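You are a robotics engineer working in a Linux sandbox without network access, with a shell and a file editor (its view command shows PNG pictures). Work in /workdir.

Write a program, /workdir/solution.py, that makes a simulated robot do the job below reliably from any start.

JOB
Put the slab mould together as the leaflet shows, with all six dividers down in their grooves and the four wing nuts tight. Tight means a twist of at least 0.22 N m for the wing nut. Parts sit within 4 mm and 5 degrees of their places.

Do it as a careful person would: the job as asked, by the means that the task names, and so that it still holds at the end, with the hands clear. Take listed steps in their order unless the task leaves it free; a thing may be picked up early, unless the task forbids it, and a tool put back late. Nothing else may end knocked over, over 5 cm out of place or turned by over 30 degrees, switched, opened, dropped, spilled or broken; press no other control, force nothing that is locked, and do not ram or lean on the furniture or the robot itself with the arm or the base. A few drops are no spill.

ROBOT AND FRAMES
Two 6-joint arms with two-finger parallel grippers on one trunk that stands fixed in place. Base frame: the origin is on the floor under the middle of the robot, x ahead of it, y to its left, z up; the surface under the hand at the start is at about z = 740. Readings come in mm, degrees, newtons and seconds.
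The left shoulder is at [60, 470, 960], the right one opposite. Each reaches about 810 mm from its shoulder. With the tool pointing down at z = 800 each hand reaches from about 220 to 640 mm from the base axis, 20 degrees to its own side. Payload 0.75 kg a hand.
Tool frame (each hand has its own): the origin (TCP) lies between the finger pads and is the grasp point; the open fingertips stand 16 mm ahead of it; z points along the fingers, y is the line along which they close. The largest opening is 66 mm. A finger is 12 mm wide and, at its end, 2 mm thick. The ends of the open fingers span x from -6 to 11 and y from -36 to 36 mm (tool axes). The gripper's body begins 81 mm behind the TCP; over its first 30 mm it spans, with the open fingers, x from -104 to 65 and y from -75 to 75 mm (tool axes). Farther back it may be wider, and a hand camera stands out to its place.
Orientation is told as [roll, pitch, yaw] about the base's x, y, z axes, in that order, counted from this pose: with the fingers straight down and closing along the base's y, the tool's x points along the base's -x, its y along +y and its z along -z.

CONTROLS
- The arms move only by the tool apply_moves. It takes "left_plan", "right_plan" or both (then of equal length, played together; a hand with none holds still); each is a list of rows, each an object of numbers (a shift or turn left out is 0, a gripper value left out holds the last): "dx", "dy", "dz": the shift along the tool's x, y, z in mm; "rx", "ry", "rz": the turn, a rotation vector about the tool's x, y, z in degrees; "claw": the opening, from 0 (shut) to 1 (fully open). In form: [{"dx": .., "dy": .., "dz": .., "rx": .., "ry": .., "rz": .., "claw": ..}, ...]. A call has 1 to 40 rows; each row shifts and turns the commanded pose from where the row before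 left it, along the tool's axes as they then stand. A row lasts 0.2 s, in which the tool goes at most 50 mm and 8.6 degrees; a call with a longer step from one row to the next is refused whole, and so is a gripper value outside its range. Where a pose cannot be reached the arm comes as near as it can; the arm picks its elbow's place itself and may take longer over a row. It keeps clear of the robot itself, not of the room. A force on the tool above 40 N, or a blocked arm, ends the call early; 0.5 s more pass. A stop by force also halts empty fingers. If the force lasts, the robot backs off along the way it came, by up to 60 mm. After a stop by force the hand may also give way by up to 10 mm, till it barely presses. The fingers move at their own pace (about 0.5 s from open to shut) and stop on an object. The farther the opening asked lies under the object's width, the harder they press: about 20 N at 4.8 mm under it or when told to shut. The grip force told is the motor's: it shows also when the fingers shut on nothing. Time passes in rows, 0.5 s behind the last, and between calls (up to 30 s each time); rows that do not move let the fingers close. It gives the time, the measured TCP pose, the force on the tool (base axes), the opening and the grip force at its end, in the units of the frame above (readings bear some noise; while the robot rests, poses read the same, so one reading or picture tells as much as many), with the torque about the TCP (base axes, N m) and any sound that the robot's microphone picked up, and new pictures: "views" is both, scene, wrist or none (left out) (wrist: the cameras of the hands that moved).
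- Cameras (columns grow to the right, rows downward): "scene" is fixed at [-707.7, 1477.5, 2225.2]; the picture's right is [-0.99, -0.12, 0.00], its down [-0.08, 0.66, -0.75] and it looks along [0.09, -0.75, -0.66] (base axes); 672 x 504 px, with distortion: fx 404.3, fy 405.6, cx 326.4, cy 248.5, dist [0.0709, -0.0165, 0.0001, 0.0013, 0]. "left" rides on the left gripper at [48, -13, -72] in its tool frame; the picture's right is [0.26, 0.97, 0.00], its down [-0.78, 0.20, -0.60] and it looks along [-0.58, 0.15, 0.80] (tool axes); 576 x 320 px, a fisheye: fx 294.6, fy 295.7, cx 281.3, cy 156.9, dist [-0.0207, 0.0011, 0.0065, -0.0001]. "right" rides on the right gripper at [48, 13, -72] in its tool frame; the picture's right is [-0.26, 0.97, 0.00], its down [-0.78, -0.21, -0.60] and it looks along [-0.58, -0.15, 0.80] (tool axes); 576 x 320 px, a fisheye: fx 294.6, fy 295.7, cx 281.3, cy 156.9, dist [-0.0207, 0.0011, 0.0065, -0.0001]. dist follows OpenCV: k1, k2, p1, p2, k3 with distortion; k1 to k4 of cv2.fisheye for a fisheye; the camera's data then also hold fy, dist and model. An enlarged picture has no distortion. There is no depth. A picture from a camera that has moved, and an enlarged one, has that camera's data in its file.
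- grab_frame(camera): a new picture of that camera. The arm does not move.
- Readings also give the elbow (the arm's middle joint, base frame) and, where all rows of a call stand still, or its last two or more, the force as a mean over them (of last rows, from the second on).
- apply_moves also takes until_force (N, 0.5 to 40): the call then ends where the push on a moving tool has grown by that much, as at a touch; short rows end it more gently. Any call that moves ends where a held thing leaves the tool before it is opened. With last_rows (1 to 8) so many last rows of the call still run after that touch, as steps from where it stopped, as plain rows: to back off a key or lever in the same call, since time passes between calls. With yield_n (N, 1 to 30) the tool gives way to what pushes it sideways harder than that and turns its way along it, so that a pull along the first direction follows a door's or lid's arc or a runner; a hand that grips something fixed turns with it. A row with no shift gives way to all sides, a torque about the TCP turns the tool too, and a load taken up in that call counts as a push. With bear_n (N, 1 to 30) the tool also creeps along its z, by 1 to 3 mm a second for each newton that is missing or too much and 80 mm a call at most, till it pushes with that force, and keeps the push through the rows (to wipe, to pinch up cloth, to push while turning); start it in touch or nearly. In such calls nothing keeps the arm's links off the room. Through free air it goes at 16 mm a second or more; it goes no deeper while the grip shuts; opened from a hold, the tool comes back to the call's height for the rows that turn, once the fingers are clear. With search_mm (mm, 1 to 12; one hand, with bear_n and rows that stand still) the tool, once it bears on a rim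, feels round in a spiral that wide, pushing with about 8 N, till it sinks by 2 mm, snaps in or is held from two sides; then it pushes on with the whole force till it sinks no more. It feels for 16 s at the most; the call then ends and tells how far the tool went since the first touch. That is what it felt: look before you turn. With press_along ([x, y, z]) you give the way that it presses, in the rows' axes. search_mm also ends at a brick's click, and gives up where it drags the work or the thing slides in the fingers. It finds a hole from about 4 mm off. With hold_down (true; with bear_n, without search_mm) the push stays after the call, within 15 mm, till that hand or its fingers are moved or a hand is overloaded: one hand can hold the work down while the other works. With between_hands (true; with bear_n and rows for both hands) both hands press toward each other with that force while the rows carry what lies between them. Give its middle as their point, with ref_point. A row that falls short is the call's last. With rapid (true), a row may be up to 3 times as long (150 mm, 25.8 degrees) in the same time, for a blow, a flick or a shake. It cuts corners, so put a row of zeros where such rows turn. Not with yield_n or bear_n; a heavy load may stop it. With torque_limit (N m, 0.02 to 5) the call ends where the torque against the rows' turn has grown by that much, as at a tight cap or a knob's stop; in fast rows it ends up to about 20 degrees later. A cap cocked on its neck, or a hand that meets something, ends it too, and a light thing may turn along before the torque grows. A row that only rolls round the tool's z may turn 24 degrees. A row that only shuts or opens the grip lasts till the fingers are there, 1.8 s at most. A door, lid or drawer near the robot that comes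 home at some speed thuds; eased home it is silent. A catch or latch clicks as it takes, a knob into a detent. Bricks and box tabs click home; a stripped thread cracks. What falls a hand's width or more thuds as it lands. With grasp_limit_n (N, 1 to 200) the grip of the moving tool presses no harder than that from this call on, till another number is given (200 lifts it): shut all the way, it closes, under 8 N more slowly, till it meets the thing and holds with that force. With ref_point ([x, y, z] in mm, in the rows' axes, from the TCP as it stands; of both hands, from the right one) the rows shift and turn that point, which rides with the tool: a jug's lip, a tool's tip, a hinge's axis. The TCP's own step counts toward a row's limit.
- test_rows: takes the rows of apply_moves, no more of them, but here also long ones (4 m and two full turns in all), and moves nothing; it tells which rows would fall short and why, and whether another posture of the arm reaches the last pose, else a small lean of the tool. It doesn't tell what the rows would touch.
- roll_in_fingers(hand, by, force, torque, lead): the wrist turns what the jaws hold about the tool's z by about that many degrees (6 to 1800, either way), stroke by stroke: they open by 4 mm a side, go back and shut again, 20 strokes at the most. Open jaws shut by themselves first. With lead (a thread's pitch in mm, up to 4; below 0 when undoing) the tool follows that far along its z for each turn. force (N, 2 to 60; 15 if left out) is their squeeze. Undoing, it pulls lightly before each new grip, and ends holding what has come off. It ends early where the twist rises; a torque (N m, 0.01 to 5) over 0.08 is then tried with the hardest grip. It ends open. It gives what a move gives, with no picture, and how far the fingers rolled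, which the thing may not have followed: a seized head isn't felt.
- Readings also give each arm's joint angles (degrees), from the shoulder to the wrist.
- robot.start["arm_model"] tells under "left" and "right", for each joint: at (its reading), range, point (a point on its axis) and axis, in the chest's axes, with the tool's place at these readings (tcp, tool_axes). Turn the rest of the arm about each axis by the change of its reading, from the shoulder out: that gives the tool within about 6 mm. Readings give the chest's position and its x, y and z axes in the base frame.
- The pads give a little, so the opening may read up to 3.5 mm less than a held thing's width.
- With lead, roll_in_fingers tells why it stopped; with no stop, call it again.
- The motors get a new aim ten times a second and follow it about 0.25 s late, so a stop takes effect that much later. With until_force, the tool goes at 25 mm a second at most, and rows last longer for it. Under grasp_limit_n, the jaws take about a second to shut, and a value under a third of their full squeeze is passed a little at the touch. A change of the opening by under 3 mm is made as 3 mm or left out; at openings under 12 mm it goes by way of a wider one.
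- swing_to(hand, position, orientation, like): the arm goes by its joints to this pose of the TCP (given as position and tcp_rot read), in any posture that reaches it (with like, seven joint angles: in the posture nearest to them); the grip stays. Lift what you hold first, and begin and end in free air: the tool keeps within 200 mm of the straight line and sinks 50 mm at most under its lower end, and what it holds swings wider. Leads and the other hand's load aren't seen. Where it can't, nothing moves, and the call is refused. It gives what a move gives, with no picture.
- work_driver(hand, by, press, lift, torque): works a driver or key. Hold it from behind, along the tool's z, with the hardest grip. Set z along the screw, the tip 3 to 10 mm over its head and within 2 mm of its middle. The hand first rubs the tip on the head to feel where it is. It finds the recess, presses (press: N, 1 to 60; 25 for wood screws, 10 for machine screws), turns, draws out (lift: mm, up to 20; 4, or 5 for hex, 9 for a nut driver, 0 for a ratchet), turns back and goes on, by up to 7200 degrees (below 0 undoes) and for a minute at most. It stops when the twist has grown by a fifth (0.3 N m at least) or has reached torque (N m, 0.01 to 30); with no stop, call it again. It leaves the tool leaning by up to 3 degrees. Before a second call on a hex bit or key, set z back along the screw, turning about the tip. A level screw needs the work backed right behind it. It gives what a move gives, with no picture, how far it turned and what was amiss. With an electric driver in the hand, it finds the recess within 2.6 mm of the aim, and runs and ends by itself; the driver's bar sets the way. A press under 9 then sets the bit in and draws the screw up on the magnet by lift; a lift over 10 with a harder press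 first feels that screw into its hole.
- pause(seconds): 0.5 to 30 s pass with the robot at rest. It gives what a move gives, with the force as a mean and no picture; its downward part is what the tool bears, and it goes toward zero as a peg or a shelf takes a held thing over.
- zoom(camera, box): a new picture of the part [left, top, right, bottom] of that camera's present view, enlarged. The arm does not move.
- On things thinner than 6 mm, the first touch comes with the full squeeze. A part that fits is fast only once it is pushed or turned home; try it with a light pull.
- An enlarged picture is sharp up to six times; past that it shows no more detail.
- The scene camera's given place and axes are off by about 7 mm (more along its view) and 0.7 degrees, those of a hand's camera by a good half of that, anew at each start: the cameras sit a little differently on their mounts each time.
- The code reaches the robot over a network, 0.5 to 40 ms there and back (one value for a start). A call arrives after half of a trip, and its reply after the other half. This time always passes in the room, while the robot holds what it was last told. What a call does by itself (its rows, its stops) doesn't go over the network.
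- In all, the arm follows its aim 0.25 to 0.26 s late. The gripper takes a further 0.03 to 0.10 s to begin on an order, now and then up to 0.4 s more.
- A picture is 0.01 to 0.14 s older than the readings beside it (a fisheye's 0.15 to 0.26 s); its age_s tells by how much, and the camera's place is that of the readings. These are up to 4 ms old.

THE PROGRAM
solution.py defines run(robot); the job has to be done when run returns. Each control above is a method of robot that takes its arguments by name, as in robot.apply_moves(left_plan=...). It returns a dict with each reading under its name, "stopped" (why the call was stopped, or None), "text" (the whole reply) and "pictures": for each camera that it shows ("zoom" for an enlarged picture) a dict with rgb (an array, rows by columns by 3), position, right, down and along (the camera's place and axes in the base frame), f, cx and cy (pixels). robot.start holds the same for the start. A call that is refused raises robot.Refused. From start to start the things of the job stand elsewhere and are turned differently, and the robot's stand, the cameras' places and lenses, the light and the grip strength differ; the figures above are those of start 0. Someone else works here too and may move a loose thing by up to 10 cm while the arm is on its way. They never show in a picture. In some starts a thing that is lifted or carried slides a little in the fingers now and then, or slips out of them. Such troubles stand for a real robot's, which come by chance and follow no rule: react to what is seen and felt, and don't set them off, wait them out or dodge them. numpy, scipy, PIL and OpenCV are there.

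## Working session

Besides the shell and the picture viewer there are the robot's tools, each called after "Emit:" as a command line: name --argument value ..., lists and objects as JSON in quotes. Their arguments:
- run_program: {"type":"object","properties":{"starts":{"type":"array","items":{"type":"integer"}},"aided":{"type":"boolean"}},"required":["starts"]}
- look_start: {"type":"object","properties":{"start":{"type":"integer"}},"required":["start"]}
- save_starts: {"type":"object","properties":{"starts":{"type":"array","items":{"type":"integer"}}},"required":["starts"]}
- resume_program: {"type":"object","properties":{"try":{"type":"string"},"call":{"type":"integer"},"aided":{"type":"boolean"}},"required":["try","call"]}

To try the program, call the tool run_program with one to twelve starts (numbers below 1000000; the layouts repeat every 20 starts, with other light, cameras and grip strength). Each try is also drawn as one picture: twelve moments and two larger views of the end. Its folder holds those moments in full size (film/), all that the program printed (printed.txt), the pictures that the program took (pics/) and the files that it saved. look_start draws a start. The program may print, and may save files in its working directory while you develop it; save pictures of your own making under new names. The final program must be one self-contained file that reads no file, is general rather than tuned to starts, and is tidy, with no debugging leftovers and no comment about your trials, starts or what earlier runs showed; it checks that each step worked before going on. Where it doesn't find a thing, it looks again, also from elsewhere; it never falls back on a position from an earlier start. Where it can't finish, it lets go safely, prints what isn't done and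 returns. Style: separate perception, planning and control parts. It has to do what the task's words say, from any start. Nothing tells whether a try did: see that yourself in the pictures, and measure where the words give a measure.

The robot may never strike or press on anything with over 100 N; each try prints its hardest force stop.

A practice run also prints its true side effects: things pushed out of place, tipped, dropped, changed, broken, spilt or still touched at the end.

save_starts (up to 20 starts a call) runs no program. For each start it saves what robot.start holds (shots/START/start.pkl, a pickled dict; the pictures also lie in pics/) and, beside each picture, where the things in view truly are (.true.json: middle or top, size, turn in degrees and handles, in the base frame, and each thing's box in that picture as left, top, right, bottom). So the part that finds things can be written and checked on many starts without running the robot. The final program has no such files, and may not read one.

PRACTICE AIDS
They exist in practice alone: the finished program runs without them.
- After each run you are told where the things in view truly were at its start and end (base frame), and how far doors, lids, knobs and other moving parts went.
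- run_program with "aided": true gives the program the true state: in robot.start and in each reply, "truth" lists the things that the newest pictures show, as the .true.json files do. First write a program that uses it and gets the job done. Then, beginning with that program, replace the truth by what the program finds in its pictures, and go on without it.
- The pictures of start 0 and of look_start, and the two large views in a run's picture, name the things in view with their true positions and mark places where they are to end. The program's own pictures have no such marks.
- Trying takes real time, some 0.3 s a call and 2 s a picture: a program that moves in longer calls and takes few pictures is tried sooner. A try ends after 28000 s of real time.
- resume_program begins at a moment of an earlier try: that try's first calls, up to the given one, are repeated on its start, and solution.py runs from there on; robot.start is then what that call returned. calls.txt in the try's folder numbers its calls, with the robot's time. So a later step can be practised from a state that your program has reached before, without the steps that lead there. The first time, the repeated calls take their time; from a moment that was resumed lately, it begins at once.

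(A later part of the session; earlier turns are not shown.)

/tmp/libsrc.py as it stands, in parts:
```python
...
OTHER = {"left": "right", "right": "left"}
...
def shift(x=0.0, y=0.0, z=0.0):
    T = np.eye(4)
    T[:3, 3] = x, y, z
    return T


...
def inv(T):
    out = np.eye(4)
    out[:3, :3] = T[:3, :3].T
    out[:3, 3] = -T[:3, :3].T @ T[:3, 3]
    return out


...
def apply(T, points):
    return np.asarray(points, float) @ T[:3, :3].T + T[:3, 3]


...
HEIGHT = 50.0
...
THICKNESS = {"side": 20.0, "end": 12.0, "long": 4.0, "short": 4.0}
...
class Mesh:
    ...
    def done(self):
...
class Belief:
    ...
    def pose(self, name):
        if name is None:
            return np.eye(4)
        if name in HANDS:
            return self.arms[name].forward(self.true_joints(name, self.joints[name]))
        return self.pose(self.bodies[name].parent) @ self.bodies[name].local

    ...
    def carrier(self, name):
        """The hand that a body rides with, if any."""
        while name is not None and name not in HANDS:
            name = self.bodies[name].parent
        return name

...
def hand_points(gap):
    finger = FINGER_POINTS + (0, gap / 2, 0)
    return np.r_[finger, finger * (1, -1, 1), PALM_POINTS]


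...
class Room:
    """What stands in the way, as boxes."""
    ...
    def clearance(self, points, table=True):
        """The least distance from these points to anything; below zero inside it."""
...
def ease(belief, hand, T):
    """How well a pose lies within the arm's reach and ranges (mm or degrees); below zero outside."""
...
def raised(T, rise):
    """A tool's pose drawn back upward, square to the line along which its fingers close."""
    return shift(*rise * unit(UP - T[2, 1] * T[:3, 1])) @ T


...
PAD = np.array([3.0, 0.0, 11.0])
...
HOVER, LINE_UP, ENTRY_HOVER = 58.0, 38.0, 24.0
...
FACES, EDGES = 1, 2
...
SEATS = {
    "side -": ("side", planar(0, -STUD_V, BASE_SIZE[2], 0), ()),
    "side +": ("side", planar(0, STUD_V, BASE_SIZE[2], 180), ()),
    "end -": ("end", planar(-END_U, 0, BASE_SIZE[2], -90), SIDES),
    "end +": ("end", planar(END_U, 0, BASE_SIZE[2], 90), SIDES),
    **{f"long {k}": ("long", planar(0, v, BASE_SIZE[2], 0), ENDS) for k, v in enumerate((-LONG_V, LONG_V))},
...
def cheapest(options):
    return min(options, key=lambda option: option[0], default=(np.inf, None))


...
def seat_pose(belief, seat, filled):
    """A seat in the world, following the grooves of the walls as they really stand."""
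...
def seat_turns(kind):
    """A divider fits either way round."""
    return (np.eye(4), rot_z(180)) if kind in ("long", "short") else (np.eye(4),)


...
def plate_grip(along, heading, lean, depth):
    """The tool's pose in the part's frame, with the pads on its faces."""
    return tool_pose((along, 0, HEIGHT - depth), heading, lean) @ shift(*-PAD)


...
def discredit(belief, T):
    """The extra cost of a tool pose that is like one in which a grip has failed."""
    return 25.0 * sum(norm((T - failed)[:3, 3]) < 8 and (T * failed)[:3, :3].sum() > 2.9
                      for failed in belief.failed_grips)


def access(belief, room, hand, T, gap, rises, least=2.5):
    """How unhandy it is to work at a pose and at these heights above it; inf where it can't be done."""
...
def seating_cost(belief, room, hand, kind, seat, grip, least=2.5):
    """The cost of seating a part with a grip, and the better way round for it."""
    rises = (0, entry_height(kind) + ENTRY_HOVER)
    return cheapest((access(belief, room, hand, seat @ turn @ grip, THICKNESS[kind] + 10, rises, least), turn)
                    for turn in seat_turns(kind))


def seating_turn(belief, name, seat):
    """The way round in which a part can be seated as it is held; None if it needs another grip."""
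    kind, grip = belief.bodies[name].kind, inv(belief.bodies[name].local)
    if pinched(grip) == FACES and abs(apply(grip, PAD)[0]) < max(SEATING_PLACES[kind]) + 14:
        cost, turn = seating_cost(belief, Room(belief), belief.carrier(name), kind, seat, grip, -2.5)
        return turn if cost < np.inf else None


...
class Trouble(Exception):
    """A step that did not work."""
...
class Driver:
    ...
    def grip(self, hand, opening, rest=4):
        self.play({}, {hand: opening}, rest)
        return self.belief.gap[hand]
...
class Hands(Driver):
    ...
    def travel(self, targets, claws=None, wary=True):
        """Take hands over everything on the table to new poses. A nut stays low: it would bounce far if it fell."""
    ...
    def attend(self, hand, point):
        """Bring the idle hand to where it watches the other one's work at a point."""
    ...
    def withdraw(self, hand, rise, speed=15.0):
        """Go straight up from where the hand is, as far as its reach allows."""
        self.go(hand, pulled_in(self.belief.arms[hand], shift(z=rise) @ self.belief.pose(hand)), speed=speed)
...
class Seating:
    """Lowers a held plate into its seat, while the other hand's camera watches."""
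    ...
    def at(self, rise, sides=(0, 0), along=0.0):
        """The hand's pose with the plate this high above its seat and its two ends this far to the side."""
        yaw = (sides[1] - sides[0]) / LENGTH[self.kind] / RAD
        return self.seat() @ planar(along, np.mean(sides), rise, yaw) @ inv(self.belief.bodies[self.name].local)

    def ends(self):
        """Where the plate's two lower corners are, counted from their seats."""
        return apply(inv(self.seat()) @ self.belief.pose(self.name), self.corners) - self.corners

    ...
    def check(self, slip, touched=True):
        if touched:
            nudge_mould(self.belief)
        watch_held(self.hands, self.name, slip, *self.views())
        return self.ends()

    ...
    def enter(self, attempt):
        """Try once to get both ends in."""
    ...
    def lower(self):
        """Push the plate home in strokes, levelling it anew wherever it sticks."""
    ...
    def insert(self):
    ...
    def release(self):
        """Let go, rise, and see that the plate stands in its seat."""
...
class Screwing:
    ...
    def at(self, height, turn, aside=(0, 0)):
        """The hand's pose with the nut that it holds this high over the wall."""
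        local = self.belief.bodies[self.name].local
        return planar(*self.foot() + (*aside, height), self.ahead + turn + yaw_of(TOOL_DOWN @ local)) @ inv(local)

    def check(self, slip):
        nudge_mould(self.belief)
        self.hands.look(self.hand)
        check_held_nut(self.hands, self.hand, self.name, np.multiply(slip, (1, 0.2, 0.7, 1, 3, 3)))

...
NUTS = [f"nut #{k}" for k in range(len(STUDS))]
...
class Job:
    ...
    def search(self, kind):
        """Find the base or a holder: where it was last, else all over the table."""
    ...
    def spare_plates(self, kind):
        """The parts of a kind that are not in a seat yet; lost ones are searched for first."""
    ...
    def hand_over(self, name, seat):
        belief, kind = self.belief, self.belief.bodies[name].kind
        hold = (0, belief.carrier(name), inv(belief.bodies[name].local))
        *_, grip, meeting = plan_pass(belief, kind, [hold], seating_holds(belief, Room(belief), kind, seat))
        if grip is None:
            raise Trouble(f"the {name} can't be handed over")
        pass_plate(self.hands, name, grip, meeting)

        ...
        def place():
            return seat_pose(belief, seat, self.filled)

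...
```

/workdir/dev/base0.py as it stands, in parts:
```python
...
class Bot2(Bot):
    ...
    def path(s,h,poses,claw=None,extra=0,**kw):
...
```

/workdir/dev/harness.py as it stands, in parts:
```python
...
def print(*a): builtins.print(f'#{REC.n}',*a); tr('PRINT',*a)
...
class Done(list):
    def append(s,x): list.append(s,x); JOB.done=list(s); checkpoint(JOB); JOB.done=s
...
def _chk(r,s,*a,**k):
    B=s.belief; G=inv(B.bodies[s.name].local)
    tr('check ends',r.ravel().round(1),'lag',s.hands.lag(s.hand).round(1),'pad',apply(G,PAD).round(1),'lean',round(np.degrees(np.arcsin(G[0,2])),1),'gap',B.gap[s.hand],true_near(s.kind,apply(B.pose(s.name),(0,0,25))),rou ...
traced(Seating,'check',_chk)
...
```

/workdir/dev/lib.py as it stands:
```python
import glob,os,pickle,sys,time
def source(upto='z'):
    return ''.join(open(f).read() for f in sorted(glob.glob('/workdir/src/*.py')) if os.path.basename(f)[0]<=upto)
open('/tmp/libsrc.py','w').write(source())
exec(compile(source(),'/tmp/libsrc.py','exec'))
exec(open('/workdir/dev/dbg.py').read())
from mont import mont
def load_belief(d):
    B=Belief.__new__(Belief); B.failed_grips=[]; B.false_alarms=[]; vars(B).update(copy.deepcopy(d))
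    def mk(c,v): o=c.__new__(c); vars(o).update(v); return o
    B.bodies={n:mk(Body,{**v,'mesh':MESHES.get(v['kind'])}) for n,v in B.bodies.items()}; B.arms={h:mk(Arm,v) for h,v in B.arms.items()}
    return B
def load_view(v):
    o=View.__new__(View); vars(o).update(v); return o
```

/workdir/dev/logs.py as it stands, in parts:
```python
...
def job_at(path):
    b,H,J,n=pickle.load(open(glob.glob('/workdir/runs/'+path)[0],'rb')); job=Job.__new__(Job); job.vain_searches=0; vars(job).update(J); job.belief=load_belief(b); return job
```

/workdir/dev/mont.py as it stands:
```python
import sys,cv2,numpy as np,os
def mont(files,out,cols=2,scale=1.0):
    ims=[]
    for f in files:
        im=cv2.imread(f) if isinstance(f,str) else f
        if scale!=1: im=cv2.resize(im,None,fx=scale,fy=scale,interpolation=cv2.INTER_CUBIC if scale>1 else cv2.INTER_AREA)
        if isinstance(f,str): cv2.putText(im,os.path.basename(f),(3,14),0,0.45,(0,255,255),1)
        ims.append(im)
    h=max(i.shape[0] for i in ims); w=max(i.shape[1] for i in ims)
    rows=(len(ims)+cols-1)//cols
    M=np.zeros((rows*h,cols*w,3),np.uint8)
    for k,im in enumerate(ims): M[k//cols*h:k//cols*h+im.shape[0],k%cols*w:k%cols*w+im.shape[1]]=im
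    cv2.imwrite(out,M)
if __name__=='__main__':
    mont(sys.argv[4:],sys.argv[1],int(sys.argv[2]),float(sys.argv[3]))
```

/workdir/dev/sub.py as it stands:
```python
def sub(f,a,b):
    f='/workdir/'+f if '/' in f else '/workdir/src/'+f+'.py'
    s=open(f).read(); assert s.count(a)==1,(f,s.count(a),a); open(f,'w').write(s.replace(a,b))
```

```bash
cd /workdir; cat src/q_plates.py
```

```text
# ----------------------------------------------------------------------------
# Control: taking, passing and seating walls and dividers
# ----------------------------------------------------------------------------

def loosen_held(belief, name, spread):
    """Allow for a held plate having moved about the pads; spread is given as for a grip on its faces."""
    grip = inv(belief.bodies[name].local)
    order = range(6) if pinched(grip) == FACES else (0, 2, 1, 3, 5, 4)
    belief.loosen(name, np.take(spread, order), apply(grip, PAD))


def let_slip(belief, name, amount):
    """Allow for a held plate having slid and pivoted between the pads."""
    loosen_held(belief, name, (amount, 0.03, amount, 0.08, amount, 0.05))


def watch_held(hands, name, slip, *views):
    """Measure a held plate, allowing for a longer slide if it does not show after a short one."""
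    for amount in (slip, 9.0):
        let_slip(hands.belief, name, amount)
        count, share = showing(hands.see(*views), [name])
        if share > 0.5 or count < 15:
            return


def clasp(hands, hand, name):
    """Shut the fingers on a plate. They set its plane; its place within that plane is as believed."""
    belief, body = hands.belief, hands.belief.bodies[name]
    opening, gap = belief.gap[hand], hands.grip(hand, 0)
    local = inv(belief.pose(hand)) @ belief.pose(name)
    axis = pinched(inv(local))
    if abs(gap + 0.8 - (body.mesh.high - body.mesh.low)[axis]) > 2.0:
        hands.grip(hand, opening)
        hands.go(hand, raised(belief.pose(hand), LINE_UP), speed=15)
        raise Trouble(f"the {hand} hand did not get hold of the {name}")
    pad, normal = apply(inv(local), PAD), local[:3, axis] * np.sign(local[1, axis])
    pad[axis] = body.mesh.centre[axis]
    local = to_pose(np.r_[0, 0, 0, unit(np.cross(normal, (0, 1, 0))) * angle_between(normal, (0, 1, 0))]) @ local
    belief.put(name, body.kind, hand, shift(*PAD - apply(local, pad)) @ local, np.zeros(6))
    loosen_held(belief, name, (1.0, 0.25, 1.0, 0.4, 0.8, 0.3))


def inspect_plate(hands, name):
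    """Measure a fallen plate from several sides, and tell which face is up. True if it shows."""
    belief, body = hands.belief, hands.belief.bodies[name]
    hand, shares = hands.nearer(middle_of(belief, name)), []
    votes = np.array([6.0 + 40 * belief.pose(name)[2, 2], 0.0])
    for swerve in (-65, 0, 65):
        belief.loosen(name, (1.5, 1, 1, 2, 0.5, 0.5), PLATE_MIDDLE)
        hands.see(hands.view_of(hand, middle_of(belief, name), 330, swerve, SLANT))
        view, sights = hands.close_up(hand, middle_of(belief, name), LENGTH[body.kind] / 2 + 15), []
        for flip in FLIPS[:2]:
            twin = belief.copy()
            twin.bodies[name].local = twin.bodies[name].local @ flip
            sights.append(showing(Fit(twin, [view], [name]), [name]))
        votes += [count * (share - 0.5) for count, share in sights]
        shares.append(max(share for _, share in sights))
    T = inv(belief.pose("base")) @ belief.pose(name) @ FLIPS[votes.argmax()]
    belief.put(name, body.kind, "base", T, (1.5, 1, 1, 2, 0.5, 0.5))
    belief.attach(name, None)
    return np.median(shares) > 0.5


def take_plate(hands, hand, grip, name):
    belief, kind = hands.belief, hands.belief.bodies[name].kind
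    hands.travel({hand: raised(belief.pose(name) @ grip, HOVER)}, {hand: opening_for(kind, grip)})
    count, share = showing(hands.look(hand), [name])
    if count > 25 and share < 0.25:
        belief.forget(name)
        raise Moved(name)
    belief.failed_grips.append(belief.pose(name) @ grip)
    hands.approach(hand, belief.pose(name) @ grip, rise=LINE_UP)
    hands.look(hand)
    hands.settle(hand, belief.pose(name) @ grip, 1.5, upright=1.5 if pinched(grip) == FACES else 0.8)
    try:
        clasp(hands, hand, name)
    except Trouble:
        belief.forget(name)
        raise
    belief.failed_grips.pop()
    hands.withdraw(hand, 32, speed=10)
    watch_held(hands, name, 1.0, hands.view(hand))


def pass_plate(hands, name, grip, meeting):
    """Hand a plate over in the air to the other hand."""
    belief, kind = hands.belief, hands.belief.bodies[name].kind
    giver = belief.carrier(name)
    taker, opening = OTHER[giver], opening_for(kind, inv(belief.bodies[name].local))
    outward = shift(y=150 * np.sign(belief.arms[taker].shoulder[1]))
    hands.travel({giver: meeting @ inv(belief.bodies[name].local)})
    hands.travel({taker: outward @ raised(belief.pose(name) @ grip, HOVER + 15)}, {taker: OPENING[kind] + 8}, wary=False)
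    watch_held(hands, name, 2.0, hands.view(taker), hands.view(giver))
    hands.go(taker, raised(belief.pose(name) @ grip, HOVER), speed=20)
    watch_held(hands, name, 0.3, hands.view(taker), hands.view(giver))
    hands.approach(taker, belief.pose(name) @ grip, rise=LINE_UP)
    hands.look(taker)
    hands.settle(taker, belief.pose(name) @ grip, 1.2)
    clasp(hands, taker, name)
    hands.grip(giver, opening + 8, 3)
    away = belief.pose(giver) @ shift(z=-HOVER)
    hands.go(giver, away, inv(outward) @ shift(z=30) @ away, speed=20)
    let_slip(belief, name, 1.0)


def leave_plate(hands, name, place):
    """Put a held plate down outside its seat."""
    belief = hands.belief
    hand = belief.carrier(name)

    def target(rise):
        return shift(z=rise) @ place @ inv(belief.bodies[name].local)

    hands.travel({hand: target(30)})
    watch_held(hands, name, 1.0, hands.view(hand))
    hands.settle(hand, target(20), 0.8)
    hands.go(hand, target(-1), speed=5, touching=True)
    belief.forget(name)
    hands.grip(hand, belief.gap[hand] + 14)
    hands.withdraw(hand, 60, speed=10)


class Seating:
    """Lowers a held plate into its seat, while the other hand's camera watches."""

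    def __init__(self, hands, name, seat):
        self.hands, self.belief, self.name, self.seat = hands, hands.belief, name, seat
        self.hand, self.kind = self.belief.carrier(name), self.belief.bodies[name].kind
        self.entry = entry_height(self.kind)
        self.corners = np.array([(x * (LENGTH[self.kind] / 2 - 3), 0, 0) for x in (-1, 1)])

    def at(self, rise, sides=(0, 0), along=0.0):
        """The hand's pose with the plate this high above its seat and its two ends this far to the side."""
        yaw = (sides[1] - sides[0]) / LENGTH[self.kind] / RAD
        return self.seat() @ planar(along, np.mean(sides), rise, yaw) @ inv(self.belief.bodies[self.name].local)

    def ends(self):
        """Where the plate's two lower corners are, counted from their seats."""
        return apply(inv(self.seat()) @ self.belief.pose(self.name), self.corners) - self.corners

    def views(self):
        middle = apply(self.belief.pose(self.name), (0, 0, 15))
        return self.hands.view(self.hand), self.hands.close_up(OTHER[self.hand], middle, LENGTH[self.kind] / 2 + 25)

    def check(self, slip, touched=True):
        if touched:
            nudge_mould(self.belief)
        watch_held(self.hands, self.name, slip, *self.views())
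        return self.ends()

    def peck(self, attempt):
        """Come down onto the grooves or studs with a shiver, which grows with the attempts."""
        width = (0.0, 0.8, 1.4)[min(attempt, 2)] if self.kind == "side" else min(1.2 + 0.3 * attempt, 2.0)
        bias = np.array([(0, 0), (0, 0), (1, -1), (-1, 1), (1, 1), (-1, -1), (2, -2), (-2, 2)][attempt % 8]) * 1.2
        poses = []
        for k in range(20):
            sides = bias + width * (np.sin(k * np.pi / 2) + 0.6 * np.sin(k * np.pi / 3) * np.array([-1, 1])) * (k < 18)
            poses.append(self.at(self.entry + 3 - 0.55 * (k + 1), sides))
        self.hands.shiver(self.hand, poses)

    def sweep(self, ends):
        """With one end in, swing the other to and fro over its groove or stud."""
        free, rise = np.eye(2)[ends[:, 2].argmax()], ends[:, 2].mean()
        swings = [1, 2, 3, 4, 3, 2, 1, 0, -1, -2, -3, -4, -5, -4, -3, -2, -1, 0, 1, 2, 3, 4, 5, 3, 1, 0]
        pitch = self.seat() @ shift(z=rise) @ rot_y(np.arctan(-np.diff(ends[:, 2])[0] / LENGTH[self.kind]) / RAD)
        level = inv(self.at(rise)) @ pitch @ inv(self.belief.bodies[self.name].local)
        self.hands.shiver(self.hand, [self.at(rise - 3 - 0.15 * k, swing * free) @ level for k, swing in enumerate(swings)])

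    def enter(self, attempt):
        """Try once to get both ends in."""
        hands, hand = self.hands, self.hand
        hands.go(hand, self.at(self.entry + 6), speed=10)
        self.check(0.7, touched=False)
        hands.settle(hand, self.at(self.entry + 5), 1.0, 3, 2.0)
        self.peck(attempt)
        ends = self.check(2.0)
        for _ in range(2):
            if ends[:, 2].min() < self.entry - 4 < ends[:, 2].max() + 1 and np.abs(ends[ends[:, 2].argmin(), 1]) < 2.5:
                self.sweep(ends)
                ends = self.check(2.0)
        return ends[:, 2].max() < self.entry - 3 and np.abs(ends[:, 1]).max() < 3

    def lower(self):
        """Push the plate home in strokes, levelling it anew wherever it sticks."""
        hands, hand, height, stuck = self.hands, self.hand, self.ends()[:, 2].mean(), 0
        while stuck < 3:
            height = max(height - 14, -3) if height > 17 else -3
            free = hands.go(hand, self.at(height), speed=5, touching=True, rest=2) and hands.lag(hand)[2] < 6
            if height < 0 or not free:
                ends = self.check(1.5)
                if ends[:, 2].max() < 4.5:
                    return True
                height, stuck = ends[:, 2].mean(), stuck + 1
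                hands.go(hand, self.at(height + 3), speed=5, touching=True, rest=0)
        return False

    def insert(self):
        self.hands.attend(OTHER[self.hand], apply(self.seat(), (0, 0, self.entry)))
        self.hands.travel({self.hand: self.at(self.entry + ENTRY_HOVER)})
        self.check(2.5, touched=False)
        for attempt in range(8):
            if self.enter(attempt) and self.lower():
                return
            self.hands.withdraw(self.hand, self.entry + 8 - self.ends()[:, 2].min(), speed=8)
        raise Trouble(f"the {self.name} does not go in")

    def release(self):
        """Let go, rise, and see that the plate stands in its seat."""
        hands, belief, hand, name = self.hands, self.belief, self.hand, self.name
        hands.go(hand, belief.pose(hand), touching=True, rest=0)
        hands.grip(hand, THICKNESS[self.kind] + 10, 3)
        local = inv(belief.pose("base")) @ self.seat()
        belief.put(name, self.kind, "base", local, (0.8, 0.5, 1.5, 0.6, 0.8, 0.2))
        hands.go(hand, pulled_in(belief.arms[hand], shift(z=60) @ belief.pose(hand)), speed=15)
        hands.grip(hand, MAX_GAP, 2)
        nudge_mould(belief)
        count, share = showing(hands.see(*self.views()), [name])
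        ends = self.ends()
        if share < 0.3 or ends[:, 2].max() > 3.2:
            raise Trouble(f"the {name} is not down in its seat")
        rest = planar(*ends[:, :2].mean(0).clip(-1.5, 1.5), 0, np.diff(ends[:, 1])[0].clip(-1.5, 1.5) / LENGTH[self.kind] / RAD)
        belief.put(name, self.kind, "base", local @ rest, (0.5, 0.3, 0.2, 0.5, 0.1, 0.15))


def nudge_mould(belief, amount=1.0):
    """Allow for the base and the parts on it having been jogged."""
    belief.loosen("base", amount * np.array((0.4, 0.4, 0, 0, 0, 0.12)))
    for name in belief.children("base"):
        if belief.bodies[name].kind != "nut":
            belief.loosen(name, min(amount, 2.5) * np.array((0.2, 0.15, 0, 0.15, 0, 0.05)))
```

```bash
cd /workdir; grep -v "   fit" runs/032_start209/trace.txt | awk -F'[# ]' '$2>=653' | grep -v -E "peck|sweep" | sed -e 's/check ends//' -e 's/gap 3.3//' | awk '{ if ($0 ~ /lag \[0. 0. 0.\]/) next; print }' | cut -c1-125 | awk 'NR%3==0 || /PRINT|lowered|pass|carry/' | head -70; ls runs/032_start209 | grep -E "^o0(46|55|56|59|65)" | tr '\n' ' '
```

```text
#653 PRINT short 2: the short #4 does not go in
#665  [-1.9 -0.3 46.5 -2.  -0.8 41.3] lag [0.8 0.3 1.4] pad [18.7 -0.2 25.2] lean -26.3   179.6
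#676  [-1.4 -0.2 21.2 -1.4 -1.  20.8] lag [ 1.4  0.8 14.1] pad [18.5 -0.2 25.3] lean -27.5   179.4
#681 lowered False
#691  [-1.8 -0.2 47.6 -1.8 -1.2 47.4] lag [0.6 0.2 4.4] pad [18.6 -0.2 25.4] lean -30.0   179.5
#708  [-1.3 -0.4 21.9 -1.3 -0.7 21.2] lag [ 1.6  0.4 11.5] pad [18.  -0.2 25.5] lean -29.4   179.6
#713 lowered False
#720  [-1.2 -2.9 49.5 -1.2 -1.3 47.7] lag [0.6 2.  6.2] pad [18.4 -0.2 25.5] lean -29.7   -179.8
#738  [-1.2 -0.3 21.8 -1.2 -0.9 20.9] lag [ 0.8  0.8 10.7] pad [17.7 -0.2 25.6] lean -30.1   179.4
#743 lowered False
#750  [-1.7 -3.1 49.  -1.7 -2.  49.2] lag [1.3 0.8 6.9] pad [18.5 -0.3 25.6] lean -30.9   -179.9
#766  [-1.4 -0.3 21.8 -1.4 -0.8 20.9] lag [ 1.1  0.6 11.2] pad [17.8 -0.3 25.7] lean -31.2   179.1
#771 lowered False
#781  [-1.2 -5.5 50.5 -1.3 -1.4 48.1] lag [0.2 2.1 6.4] pad [17.8 -0.3 25.7] lean -31.4   -178.8
#782 PRINT short 2: the short #4 does not go in
#792  [ 0.2  0.6 41.8  0.2 -0.2 41.8] lag [-0.3 -0.4 -0.2] pad [17.6 -0.3 25.6] lean -31.3   179.6
#804  [-1.5 -0.3 24.2 -1.5 -0.9 23. ] lag [ 1.2  0.9 13. ] pad [17.9 -0.2 25.7] lean -31.6   179.3
#805 lowered False
#821  [ 0.4  1.9 46.5  0.3 -1.5 47.8] lag [-0.  -0.5  4.7] pad [17.8 -0.3 25.8] lean -31.8   178.4
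#837  [-1.4 -0.6 18.8 -1.4 -0.6 19.4] lag [ 0.9  0.6 13.5] pad [17.1 -0.2 27.4] lean -32.0   179.6
#842 lowered False
#850  [-1.3  0.1 40.2 -1.3 -0.6 43.1] lag [ 0.2 -0.1 -0.5] pad [17.3 -0.2 27.1] lean -32.8   179.6
#863  [-0.8 -0.6 17.9 -0.8 -0.6 20.4] lag [ 0.5  0.6 14.2] pad [16.6 -0.1 27.3] lean -35.3   179.5
#864 lowered False
#878  [-0.9 -0.7 20.6 -0.9 -0.4 19.9] lag [0.8 0.5 7. ] pad [16.4 -0.2 27.4] lean -35.6   179.6
#887 lowered False
#906 PRINT short 2: the short #4 does not go in
#922  [-1.3  1.5 39.5 -1.3  0.2 38.5] lag [ 0.9 -0.1 -0.3] pad [17.6 -0.4 27.7] lean -37.1   179.2
#934  [-1.8  0.4 20.6 -1.8 -0.1 21.1] lag [ 1.6  0.1 13.8] pad [17.  -0.3 27.5] lean -38.1   179.3
#935 lowered False
#948  [-1.4 -0.1 19.9 -1.4 -0.8 21.2] lag [ 1.3  1.7 23.2] pad [16.7 -0.3 27.4] lean -39.2   179.2
#957 lowered False
#974  [-1.5 -0.2 21.9 -1.5 -0.9 21.2] lag [ 1.2  0.6 13.5] pad [16.7 -0.3 27.6] lean -41.2   179.3
#979 lowered False
#989  [-0.6 -1.5 44.3 -0.7 -0.1 41.6] lag [ 0.7  0.2 -0.1] pad [15.4 -0.2 27.4] lean -40.2   -179.5
#1002  [-1.6 -0.1 20.9 -1.6 -1.1 21.7] lag [ 1.3  0.8 14.4] pad [16.6 -0.2 27.5] lean -43.5   179.3
#1003 lowered False
#1013  [ 1.  -0.6 41.1  1.  -0.8 41.7] lag [-1.   0.7  3.2] pad [16.2 -0.1 27.6] lean -44.1   179.7
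#1025  [-2.4  1.  22.1 -2.4 -1.8 21.8] lag [ 1.3  0.8 13.7] pad [17.7 -0.1 27.9] lean -45.2   178.7
#1026 lowered False
#1039  [-1.8  0.3 21.9 -1.8 -1.2 21.9] lag [ 0.8  1.  11.7] pad [16.7 -0.1 27.7] lean -44.5   179.1
#1048 lowered False
#1065  [-2.5 -0.4 49.8 -2.8 -0.9 39.7] lag [0.8 0.3 6. ] pad [14.4 -0.1 28.3] lean -42.9   179.6
#1076  [-1.6 -0.5 21.5 -1.6 -0.7 21.6] lag [ 1.   0.7 15. ] pad [16.1 -0.1 27.5] lean -44.4   179.5
#1081 lowered False
#1082 PRINT short 2: the short #4 does not go in
#1098  [-1.5 -0.2 21.9 -1.5 -0.8 21.7] lag [ 1.2  0.9 14. ] pad [15.8 -0.  27.5] lean -45.3   179.8
#1107 lowered False
#1124  [-1.5 -0.7 22.1 -1.5 -1.2 22.3] lag [ 1.1  1.5 13.8] pad [16.1 -0.1 27.7] lean -48.1   179.5
#1129 lowered False
#1137  [-0.9  0.6 44.  -1.  -2.  49.2] lag [0.3 0.5 4. ] pad [16.9 -0.  27.7] lean -51.0   178.9
#1148  [-1.4 -0.6 23.1 -1.4 -1.1 22.6] lag [ 1.   1.5 13.5] pad [16.  -0.  27.9] lean -50.9   179.5
#1153 lowered False
#1162  [ 0.  -0.6 39.9  0.   0.5 41.1] lag [ 0.1 -0.3 -2. ] pad [15.9 -0.1 28. ] lean -51.4   -179.7
#1174  [-1.4 -0.3 21.8 -1.4 -1.  23.4] lag [ 1.1  0.9 13.3] pad [16.  -0.2 28.3] lean -54.4   179.4
#1175 lowered False
#1189  [-1.5  0.6 23.7 -1.5 -0.9 22.6] lag [ 0.8  0.1 10. ] pad [15.9 -0.1 28.1] lean -53.3   179.4
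#1198 lowered False
#1215  [-1.4 -0.4 23.6 -1.4 -1.  22.9] lag [ 1.3  1.  14. ] pad [15.9 -0.2 28.3] lean -55.4   179.5
#1220 lowered False
#1228  [-0.5  1.5 40.3 -0.5 -0.8 40.4] lag [-1.1 -0.9 -1.6] pad [16.1 -0.2 28.6] lean -55.7   178.7
#1240  [-1.5 -0.6 24.8 -1.5 -0.8 23. ] lag [ 1.1  0.5 13.1] pad [15.8 -0.2 28.3] lean -56.1   179.5
#1241 lowered False
#1254  [-1.1 -0.7 24.7 -1.2 -0.8 23.2] lag [ 0.3  1.1 11.8] pad [15.1 -0.1 28. ] lean -56.3   179.8
#1263 lowered False
#1264 PRINT short 2: the short #4 does not go in
#1273 PRINT Not done: short 2, short 3, wing nut 1, wing nut 2, wing nut 3, wing nut 4
o0462_0.jpg o0467_0.jpg o0469_0.jpg o0553_0.jpg o0553_1.jpg o0558_0.jpg o0558_1.jpg o0562_0.jpg o0562_1.jpg o0566_0.jpg o0566_1.jpg o0592_0.jpg o0592_1.jpg o0596_0.jpg o0596_1.jpg o0651_0.jpg o0651_1.jpg o0657_0.jpg o0657_1.jpg 
```

```bash
cd /workdir/runs/032_start209; python3 /workdir/dev/mont.py /tmp/m.png 2 0.9 o0596_0.jpg o0596_1.jpg o0651_0.jpg o0651_1.jpg; cat > /tmp/t2.py <<'E'
import sys; sys.path.insert(0,'/workdir/dev')
from logs import *
job=job_at('032_start209/ck653.pkl'); B=job.belief; n='short #4'
seat=seat_pose(B,'short 2',job.filled); g=inv(B.bodies[n].local); room=Room(B)
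print(apply(g,PAD), seating_turn(B,n,seat))
for turn in seat_turns('short'):
    for dx in range(-20,21,4):
        T=seat@turn@shift(x=dx)@g; print(dx, round(room.clearance(apply(T,hand_points(14))),1), round(ease(B,'right',T)),end=' | ')
    print()
E
python3 /tmp/t2.py
```

```text
[18.23 -0.25 25.42] [[1. 0. 0. 0.]
 [0. 1. 0. 0.]
 [0. 0. 1. 0.]
 [0. 0. 0. 1.]]
-20 2.0 9 | -16 -2.0 10 | -12 -1.4 11 | -8 -0.8 12 | -4 -0.2 13 | 0 -1.5 14 | 4 -1.6 15 | 8 -1.6 15 | 12 -1.1 16 | 16 -2.0 17 | 20 0.5 18 | 
-20 2.9 -79 | -16 -1.1 -81 | -12 -0.5 -84 | -8 -0.0 -86 | -4 -0.5 -89 | 0 -1.0 -91 | 4 -2.0 -93 | 8 -1.2 -96 | 12 -1.9 -98 | 16 -1.9 -101 | 20 -0.2 -103 | 
```

View /tmp/m.png

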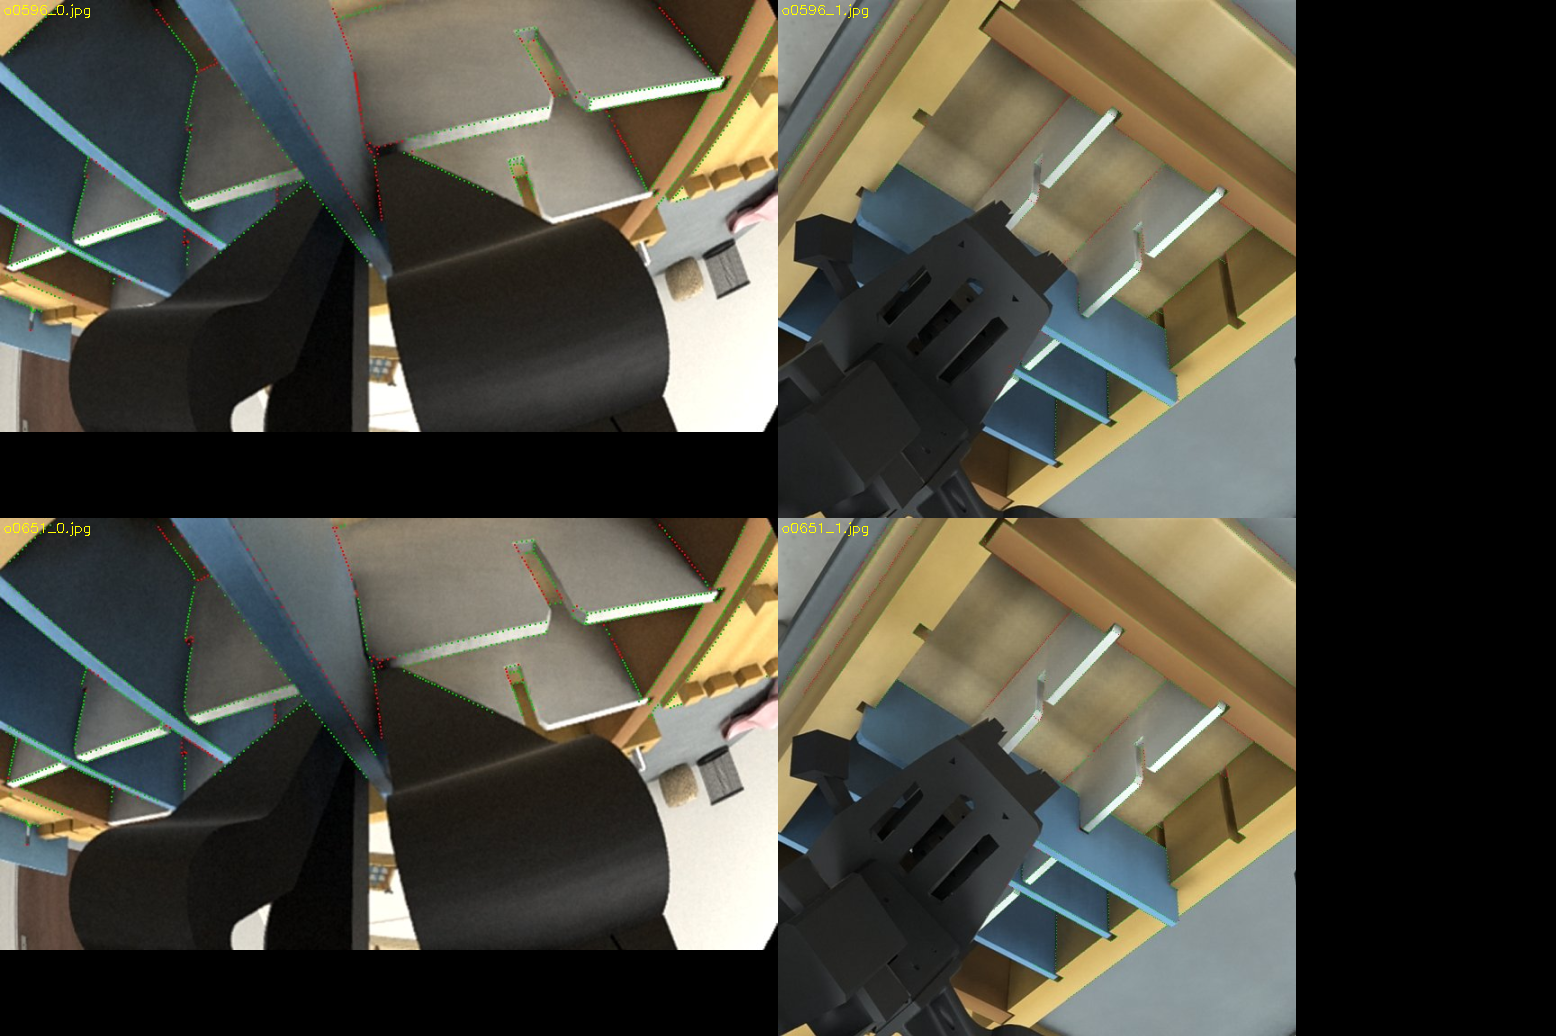

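```bash
cd /workdir; cat > /tmp/ed.py <<'E'
import sys; sys.path.insert(0,'/workdir/dev')
from sub import sub
sub('l_grips','''def access(belief, room, hand, T, gap, rises, least=2.5):
    """How unhandy it is to work at a pose and at these heights above it; inf where it can't be done."""
    spare = np.inf
    for rise in rises:
        spare = min(spare, ease(belief, hand, raised(T, rise)))
        if spare < least - 2.5:
            return np.inf
    clear = room.clearance(apply(T, hand_points(gap)))
    return np.inf if clear < least else 0.7 * max(22 - spare, 0) + 2 * max(6 - clear, 0) + discredit(belief, T)
''','''def access(belief, room, hand, T, gap, rises, margins=ROOMY):
    """How unhandy it is to work at a pose and at these heights above it; inf where it can't be done."""
    spare = np.inf
    for rise in rises:
        spare = min(spare, ease(belief, hand, raised(T, rise)))
        if spare < margins[0]:
            return np.inf
    clear = room.clearance(apply(T, hand_points(gap)))
    return np.inf if clear < margins[1] else 0.7 * max(22 - spare, 0) + 2 * max(6 - clear, 0) + discredit(belief, T)
''')
sub('l_grips','''FACES, EDGES = 1, 2
''','''FACES, EDGES = 1, 2
ROOMY, TIGHT = (0.0, 2.5), (-4.0, 0.6)  # the least reach to spare and the least clearance
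''')
sub('l_grips','kind, seat, grip, least=2.5):','kind, seat, grip, margins=ROOMY):')
sub('l_grips','THICKNESS[kind] + 10, rises, least), turn)','THICKNESS[kind] + 10, rises, margins), turn)')
sub('l_grips','''        cost, turn = seating_cost(belief, Room(belief), belief.carrier(name), kind, seat, grip, -2.5)
''','''        room, hand = Room(belief), belief.carrier(name)
        cost, turn = cheapest(seating_cost(belief, room, hand, kind, seat, shift(x=play) @ grip, TIGHT)
                              for play in (0, -2, 2))
''')
sub('l_grips','(0, 45), -1.0) < np.inf','(0, 45), TIGHT) < np.inf')
sub('q_plates','''            if ends[:, 2].min() < self.entry - 4 < ends[:, 2].max() + 1 and np.abs(ends[ends[:, 2].argmin(), 1]) < 2.5:
''','''            low, high = ends[ends[:, 2].argsort()]
            if high[2] - 16 < low[2] < self.entry - 4 < high[2] + 1 and abs(low[1]) < 2.5:
''')
sub('q_plates','''    def insert(self):
        self.hands.attend(OTHER[self.hand], apply(self.seat(), (0, 0, self.entry)))
        self.hands.travel({self.hand: self.at(self.entry + ENTRY_HOVER)})
        self.check(2.5, touched=False)
        for attempt in range(8):
            if self.enter(attempt) and self.lower():
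                return
            self.hands.withdraw(self.hand, self.entry + 8 - self.ends()[:, 2].min(), speed=8)
        raise Trouble(f"the {self.name} does not go in")
''','''    def insert(self):
        """True once the plate is home; False if it has slid in the fingers or does not go in with this grip."""
        self.hands.attend(OTHER[self.hand], apply(self.seat(), (0, 0, self.entry)))
        self.hands.travel({self.hand: self.at(self.entry + ENTRY_HOVER)})
        self.check(2.5, touched=False)
        jams = 0
        for attempt in range(8):
            if jams == 3 or seating_turn(self.belief, self.name, self.seat()) is None:
                break
            if self.enter(attempt):
                if self.lower():
                    return True
                jams += 1
            self.hands.withdraw(self.hand, self.entry + 8 - self.ends()[:, 2].min(), speed=8)
        return False
''')
sub('z_job','''        for _ in range(4):
            names = self.spare_plates(SEATS[seat][0])''','''        for _ in range(7):
            names = self.spare_plates(SEATS[seat][0])''')
sub('z_job','''            elif (turn := seating_turn(belief, name, place())) is None:
                self.hand_over(name, place())
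            else:
                seating = Seating(self.hands, name, lambda: place() @ turn)
                seating.insert()
                seating.release()
                self.filled[seat] = name
                return
        raise Trouble("no grip serves to seat the part")
''','''            else:
                turn = seating_turn(belief, name, place())
                seating = Seating(self.hands, name, lambda: place() @ turn)
                if turn is not None and seating.insert():
                    seating.release()
                    self.filled[seat] = name
                    return
                self.hand_over(name, place())
        raise Trouble("no grip serves to seat the part")
''')
E
python3 /tmp/ed.py; cat > /tmp/t3.py <<'E'
import sys,re; sys.path.insert(0,'/workdir/dev')
from logs import *
job=job_at('032_start200/ck951.pkl' if glob.glob('/workdir/runs/032_start200/ck951.pkl') else '032_start200/ck950.pkl'); B=job.belief
seats=list(SEATS); rooms={s:Room(B,[job.filled[t] for t in seats[k:]]+NUTS) for k,s in enumerate(seats)}
n=0
for d in sorted(glob.glob('/workdir/runs/029*')+glob.glob('/workdir/runs/03[02]*')):
    cur=[]
    for l in open(d+'/trace.txt'):
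        m=re.search(r'check ends.*lag \[(.*?)\] pad \[(.*?)\] lean (\S+)',l)
        if m and not any(map(float,m[1].split())): cur.append(([float(x) for x in m[2].split()],float(m[3])))
        m=re.search(r"CHECKPOINT  \['(.*)'\]",l)
        if m and m[1] in SEATS and cur:
            s=m[1]; kind=SEATS[s][0]; n+=1; out=[]
            for pad,lean in cur:
                gs=[plate_grip(pad[0],h,lean*(1 if h==0 else -1),HEIGHT-pad[2]) for h in (0,180)]
                out.append([round(max(rooms[s].clearance(apply(B.pose('base')@SEATS[s][1]@t@shift(x=p)@g,hand_points(THICKNESS[kind]+10))) for p in(0,-2,2) for t in seat_turns(kind)),1) for g in gs])
            k=np.argmin(np.min(out,1))
            if np.min(out)<1.2: print(d[-12:],s,cur[k],np.array(out[k]),len(cur),k)
            cur=[]
print(n)
E
python3 /tmp/t3.py
```

```text
030_start132 short 1 ([-0.3, 0.1, 25.6], 24.4) [5.3 0.8] 2 0
030_start143 short 1 ([-0.5, -0.2, 33.7], 32.7) [4.3 0.9] 6 0
032_start203 short 1 ([-0.1, -0.1, 33.5], 36.3) [2.2 0.7] 2 0
351
```

```bash
cd /workdir; grep -v "   fit" runs/032_start201/trace.txt | awk -F'[# ]' '$2<=150 || $2>=296 && $2<=312' | cut -c1-175 | grep -v -E "sight|spot" | head -40; echo; awk -F'[# ]' '$2>=250 && $2<=264' runs/032_start210/trace.txt | cut -c1-220;  cat src/p_haul.py; grep -n -A22 "^def amiss" src/*.py
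```

```text
#7 found wall holder [549. 392.] 3
#9 found divider holder [ 532. -276.] 0
#27 found base [539.  36.] 10
#39 front 337.5 back 726.8171574482485 ('base', array([536.2,  25.1])) ('wall holder', array([552.8, 381.1])) ('divider holder', array([ 525. , -253.8]))
#39 CHECKPOINT  ['survey'] t 78.4
#51 == take left nut #2 wing askew 90 lean 13
#60 set down [425. 315. 759.] tilt 91 lean 12
#71 right_nut True nut #2
#71 CHECKPOINT  ['gathering the nuts'] t 125.1
#93 hauled to [460.  70.  51.] at [460.  68.] 51.4 {'left': ((-139.0, 95.0), np.float64(-78.7369878315176), 12), 'right': ((-139.0, -95.0), np.float64(-43.24302986572759), 0)}
#109 PRINT placing the base: the right hand can't reach far enough
#109 CHECKPOINT trouble ['gathering the nuts'] t 185.6
#116 PRINT placing the base: the base is not where it was
#116 CHECKPOINT trouble ['gathering the nuts'] t 203.1
#118 found base [434.  64.] 88
#134 hauled to [410.  39.  90.] at [409.  39.] 90.3 {'left': ((139.0, -95.0), np.float64(-44.58509447862742), 0), 'right': ((-139.0, 95.0), np.float64(145.14278331758314), 0)}
#134 CHECKPOINT  ['placing the base'] t 232.1
#134 == carry side #3 left [ 0.  0. 26.] faces [-0.28  0.   -0.96] side #3 [551.5 453.1 775. ] yaw 1 pitch 0 roll -0 tilt 0 
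#145 clasp left side #3 gap 19.4
#299 released end #1 [-1.5  0.5  0.  -1.5 -0.   0. ]
#299 CHECKPOINT  ['end +'] t 466.2
#299 == carry long #0 right [ 0.  0. 26.] faces [ 0.34 -0.   -0.94] long #0 [ 518.5 -153.3  775. ] yaw 4 pitch 0 roll -0 tilt 0 
#305 PRINT long 0: the base is not where it was
#305 CHECKPOINT trouble ['end +'] t 476.2
#308 found base [406.  39.] 90
#308 == carry long #1 right [ 0.  0. 26.] faces [ 0.34 -0.   -0.94] long #1 [ 521.9 -193.1  775. ] yaw 4 pitch 0 roll -0 tilt 0 

#251    fit base:165/0.93 divider holder:20/1.00 end #0:37/0.95 end #1:217/0.89 long #0:289/0.70 long #1:18/1.00 short #3:18/0.89 side #2:208/0.89 side #3:255/0.95 z2 11
#251 check ends [-0.8 -0.3  0.1 -0.8 -0.6 -0.1] lag [-0.4 -0.9  2.8] pad [-0.8 -0.2 24.4] lean 23.9 gap 3.3  84.6
#251 lowered True
#257    fit base:169/0.94 divider holder:43/1.00 end #0:96/0.94 end #1:216/0.86 long #0:318/0.78 long #1:15/1.00 short #3:12/0.83 side #2:240/0.88 side #3:350/0.91 z2 8
#257 released long #0 [-0.6 -0.3  0.  -0.6 -0.5  0. ]
#257 CHECKPOINT  ['long 0'] t 370.4
#257 == carry long #1 right [ 0.  0. 26.] faces [ 0.28 -0.   -0.96] long #1 [ 504.2 -176.9  775. ] yaw -5 pitch 0 roll -0 tilt 0 
#260 PRINT long 1: the base is not where it was
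#260 CHECKPOINT trouble ['long 0'] t 381.4
#264    fit base:42/0.98 end #0:52/0.75 end #1:37/0.41 long #0:76/0.79 side #2:81/0.96 side #3:110/0.88 z2 13
#264 found base [385.  75.] 85
#264 == carry long #1 right [ 0.  0. 26.] faces [ 0.28 -0.   -0.96] long #1 [ 504.2 -177.   775. ] yaw -5 pitch 0 roll -0 tilt 0 
# ----------------------------------------------------------------------------
# Control: hauling the base
# ----------------------------------------------------------------------------

STUD_WIDTH = 6.0


def haul(hands, path, grips):
    """Take two studs and draw the base along the places (x, y, yaw) of a path."""
    belief = hands.belief

    def poses():
        T = belief.pose("base")
        return {hand: stud_grip((*T[:2, 3], yaw_of(T)), *grips[hand]) for hand in HANDS}

    hands.park(*HANDS)
    hands.travel({hand: shift(z=60) @ T for hand, T in poses().items()}, dict.fromkeys(HANDS, 44))
    for hand in HANDS:
        hands.look(hand)
    for hand, T in poses().items():
        hands.approach(hand, T, 1.5)
    hands.play({}, dict.fromkeys(HANDS, 0), 4)
    held = all(abs(belief.gap[hand] - STUD_WIDTH) < 2.5 for hand in HANDS)
    if held:
        before = {hand: inv(belief.pose(hand)) @ belief.pose("base") @ shift(*grips[hand][0], STUD_GRIP_Z)
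                  for hand in HANDS}
        for first in range(0, len(path) - 1, 4):
            part = path[first:first + 5]
            targets = {hand: [stud_grip(place, *grips[hand]) for place in part[1:]] for hand in HANDS}
            push = dict(zip(HANDS, haul_forces(part[0], part[-1], [grips[hand][0] for hand in HANDS])))
            if not hands.move({hand: hands.line(hand, *targets[hand]) for hand in HANDS}, speed=7, touching=True,
                              push=push, rest=0):
                break
        a, b = (np.array([*grips[hand][0], 0]) for hand in HANDS)
        p, q = ((belief.pose(hand) @ before[hand])[:3, 3] for hand in HANDS)
        T = planar(*(p + q)[:2] / 2, TABLE_Z, bearing(p, q) - bearing(a, b)) @ shift(*-(a + b) / 2)
        belief.put("base", "base", None, T, (4, 4, 0, 0, 0, 1.5))
        hands.move({hand: hands.line(hand, belief.pose(hand)) for hand in HANDS}, touching=True, rest=0)
    hands.play({}, dict.fromkeys(HANDS, 44), 3)
    hands.move({hand: hands.line(hand, pulled_in(belief.arms[hand], shift(z=80) @ belief.pose(hand))) for hand in HANDS})
    belief.loosen("base", (1.5, 1.5, 0, 0, 0, 0.5))
    for hand in HANDS:
        hands.look(hand)
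    if not held:
        raise Trouble("a hand missed its stud")
src/f_find.py:85:def amiss(fit, board):
src/f_find.py-86-    """Whether much of a board should be in view and little of it is. Each false alarm raises the bar."""
src/f_find.py-87-    count, share = showing(fit, family(fit.belief, board))
src/f_find.py-88-    return count > 60 * 2 ** fit.belief.false_alarms.count(board) and share < 0.3
src/f_find.py-89-
src/f_find.py-90-
src/f_find.py-91-def find_board(belief, view, kind):
src/f_find.py-92-    """Search a view for the base or a holder with its contents: the best fit, on a copy of the belief, or None."""
src/f_find.py-93-    plan, trials = Plan(belief, view, TABLE_Z + 16, 5.0), []
src/f_find.py-94-    others = [belief.pose(name) for name in SLOTS if name != kind and name in belief.visible()]
src/f_find.py-95-    for T in board_candidates(plan, kind, 3 + len(others)):
src/f_find.py-96-        if any(norm((T - other)[:2, 3]) < 190 for other in others):
src/f_find.py-97-            continue
src/f_find.py-98-        turns = range(0, 360, 90 if kind == "divider holder" else 180)
src/f_find.py-99-        if kind == "base":
src/f_find.py-100-            turns = [180 * round(wrap(yaw_of(belief.pose(kind)) - yaw_of(T)) / 180) if kind in belief.bodies else 0]
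src/f_find.py-101-        for turn in turns:
src/f_find.py-102-            twin = belief.copy()
src/f_find.py-103-            twin.put_as_seen(kind, kind, T @ rot_z(turn), view.camera, (9, 9, 0, 0, 0, 3))
src/f_find.py-104-            for index, (part, x, y) in enumerate(SLOTS[kind]):
src/f_find.py-105-                name = f"{part} #{index}"
src/f_find.py-106-                if name not in belief.bodies or belief.bodies[name].parent == kind:
src/f_find.py-107-                    twin.put(name, part, kind, shift(x, y, HOLDER_FLOOR), (0.8, 0.5, 0, 0.6, 0, 0.25))
```

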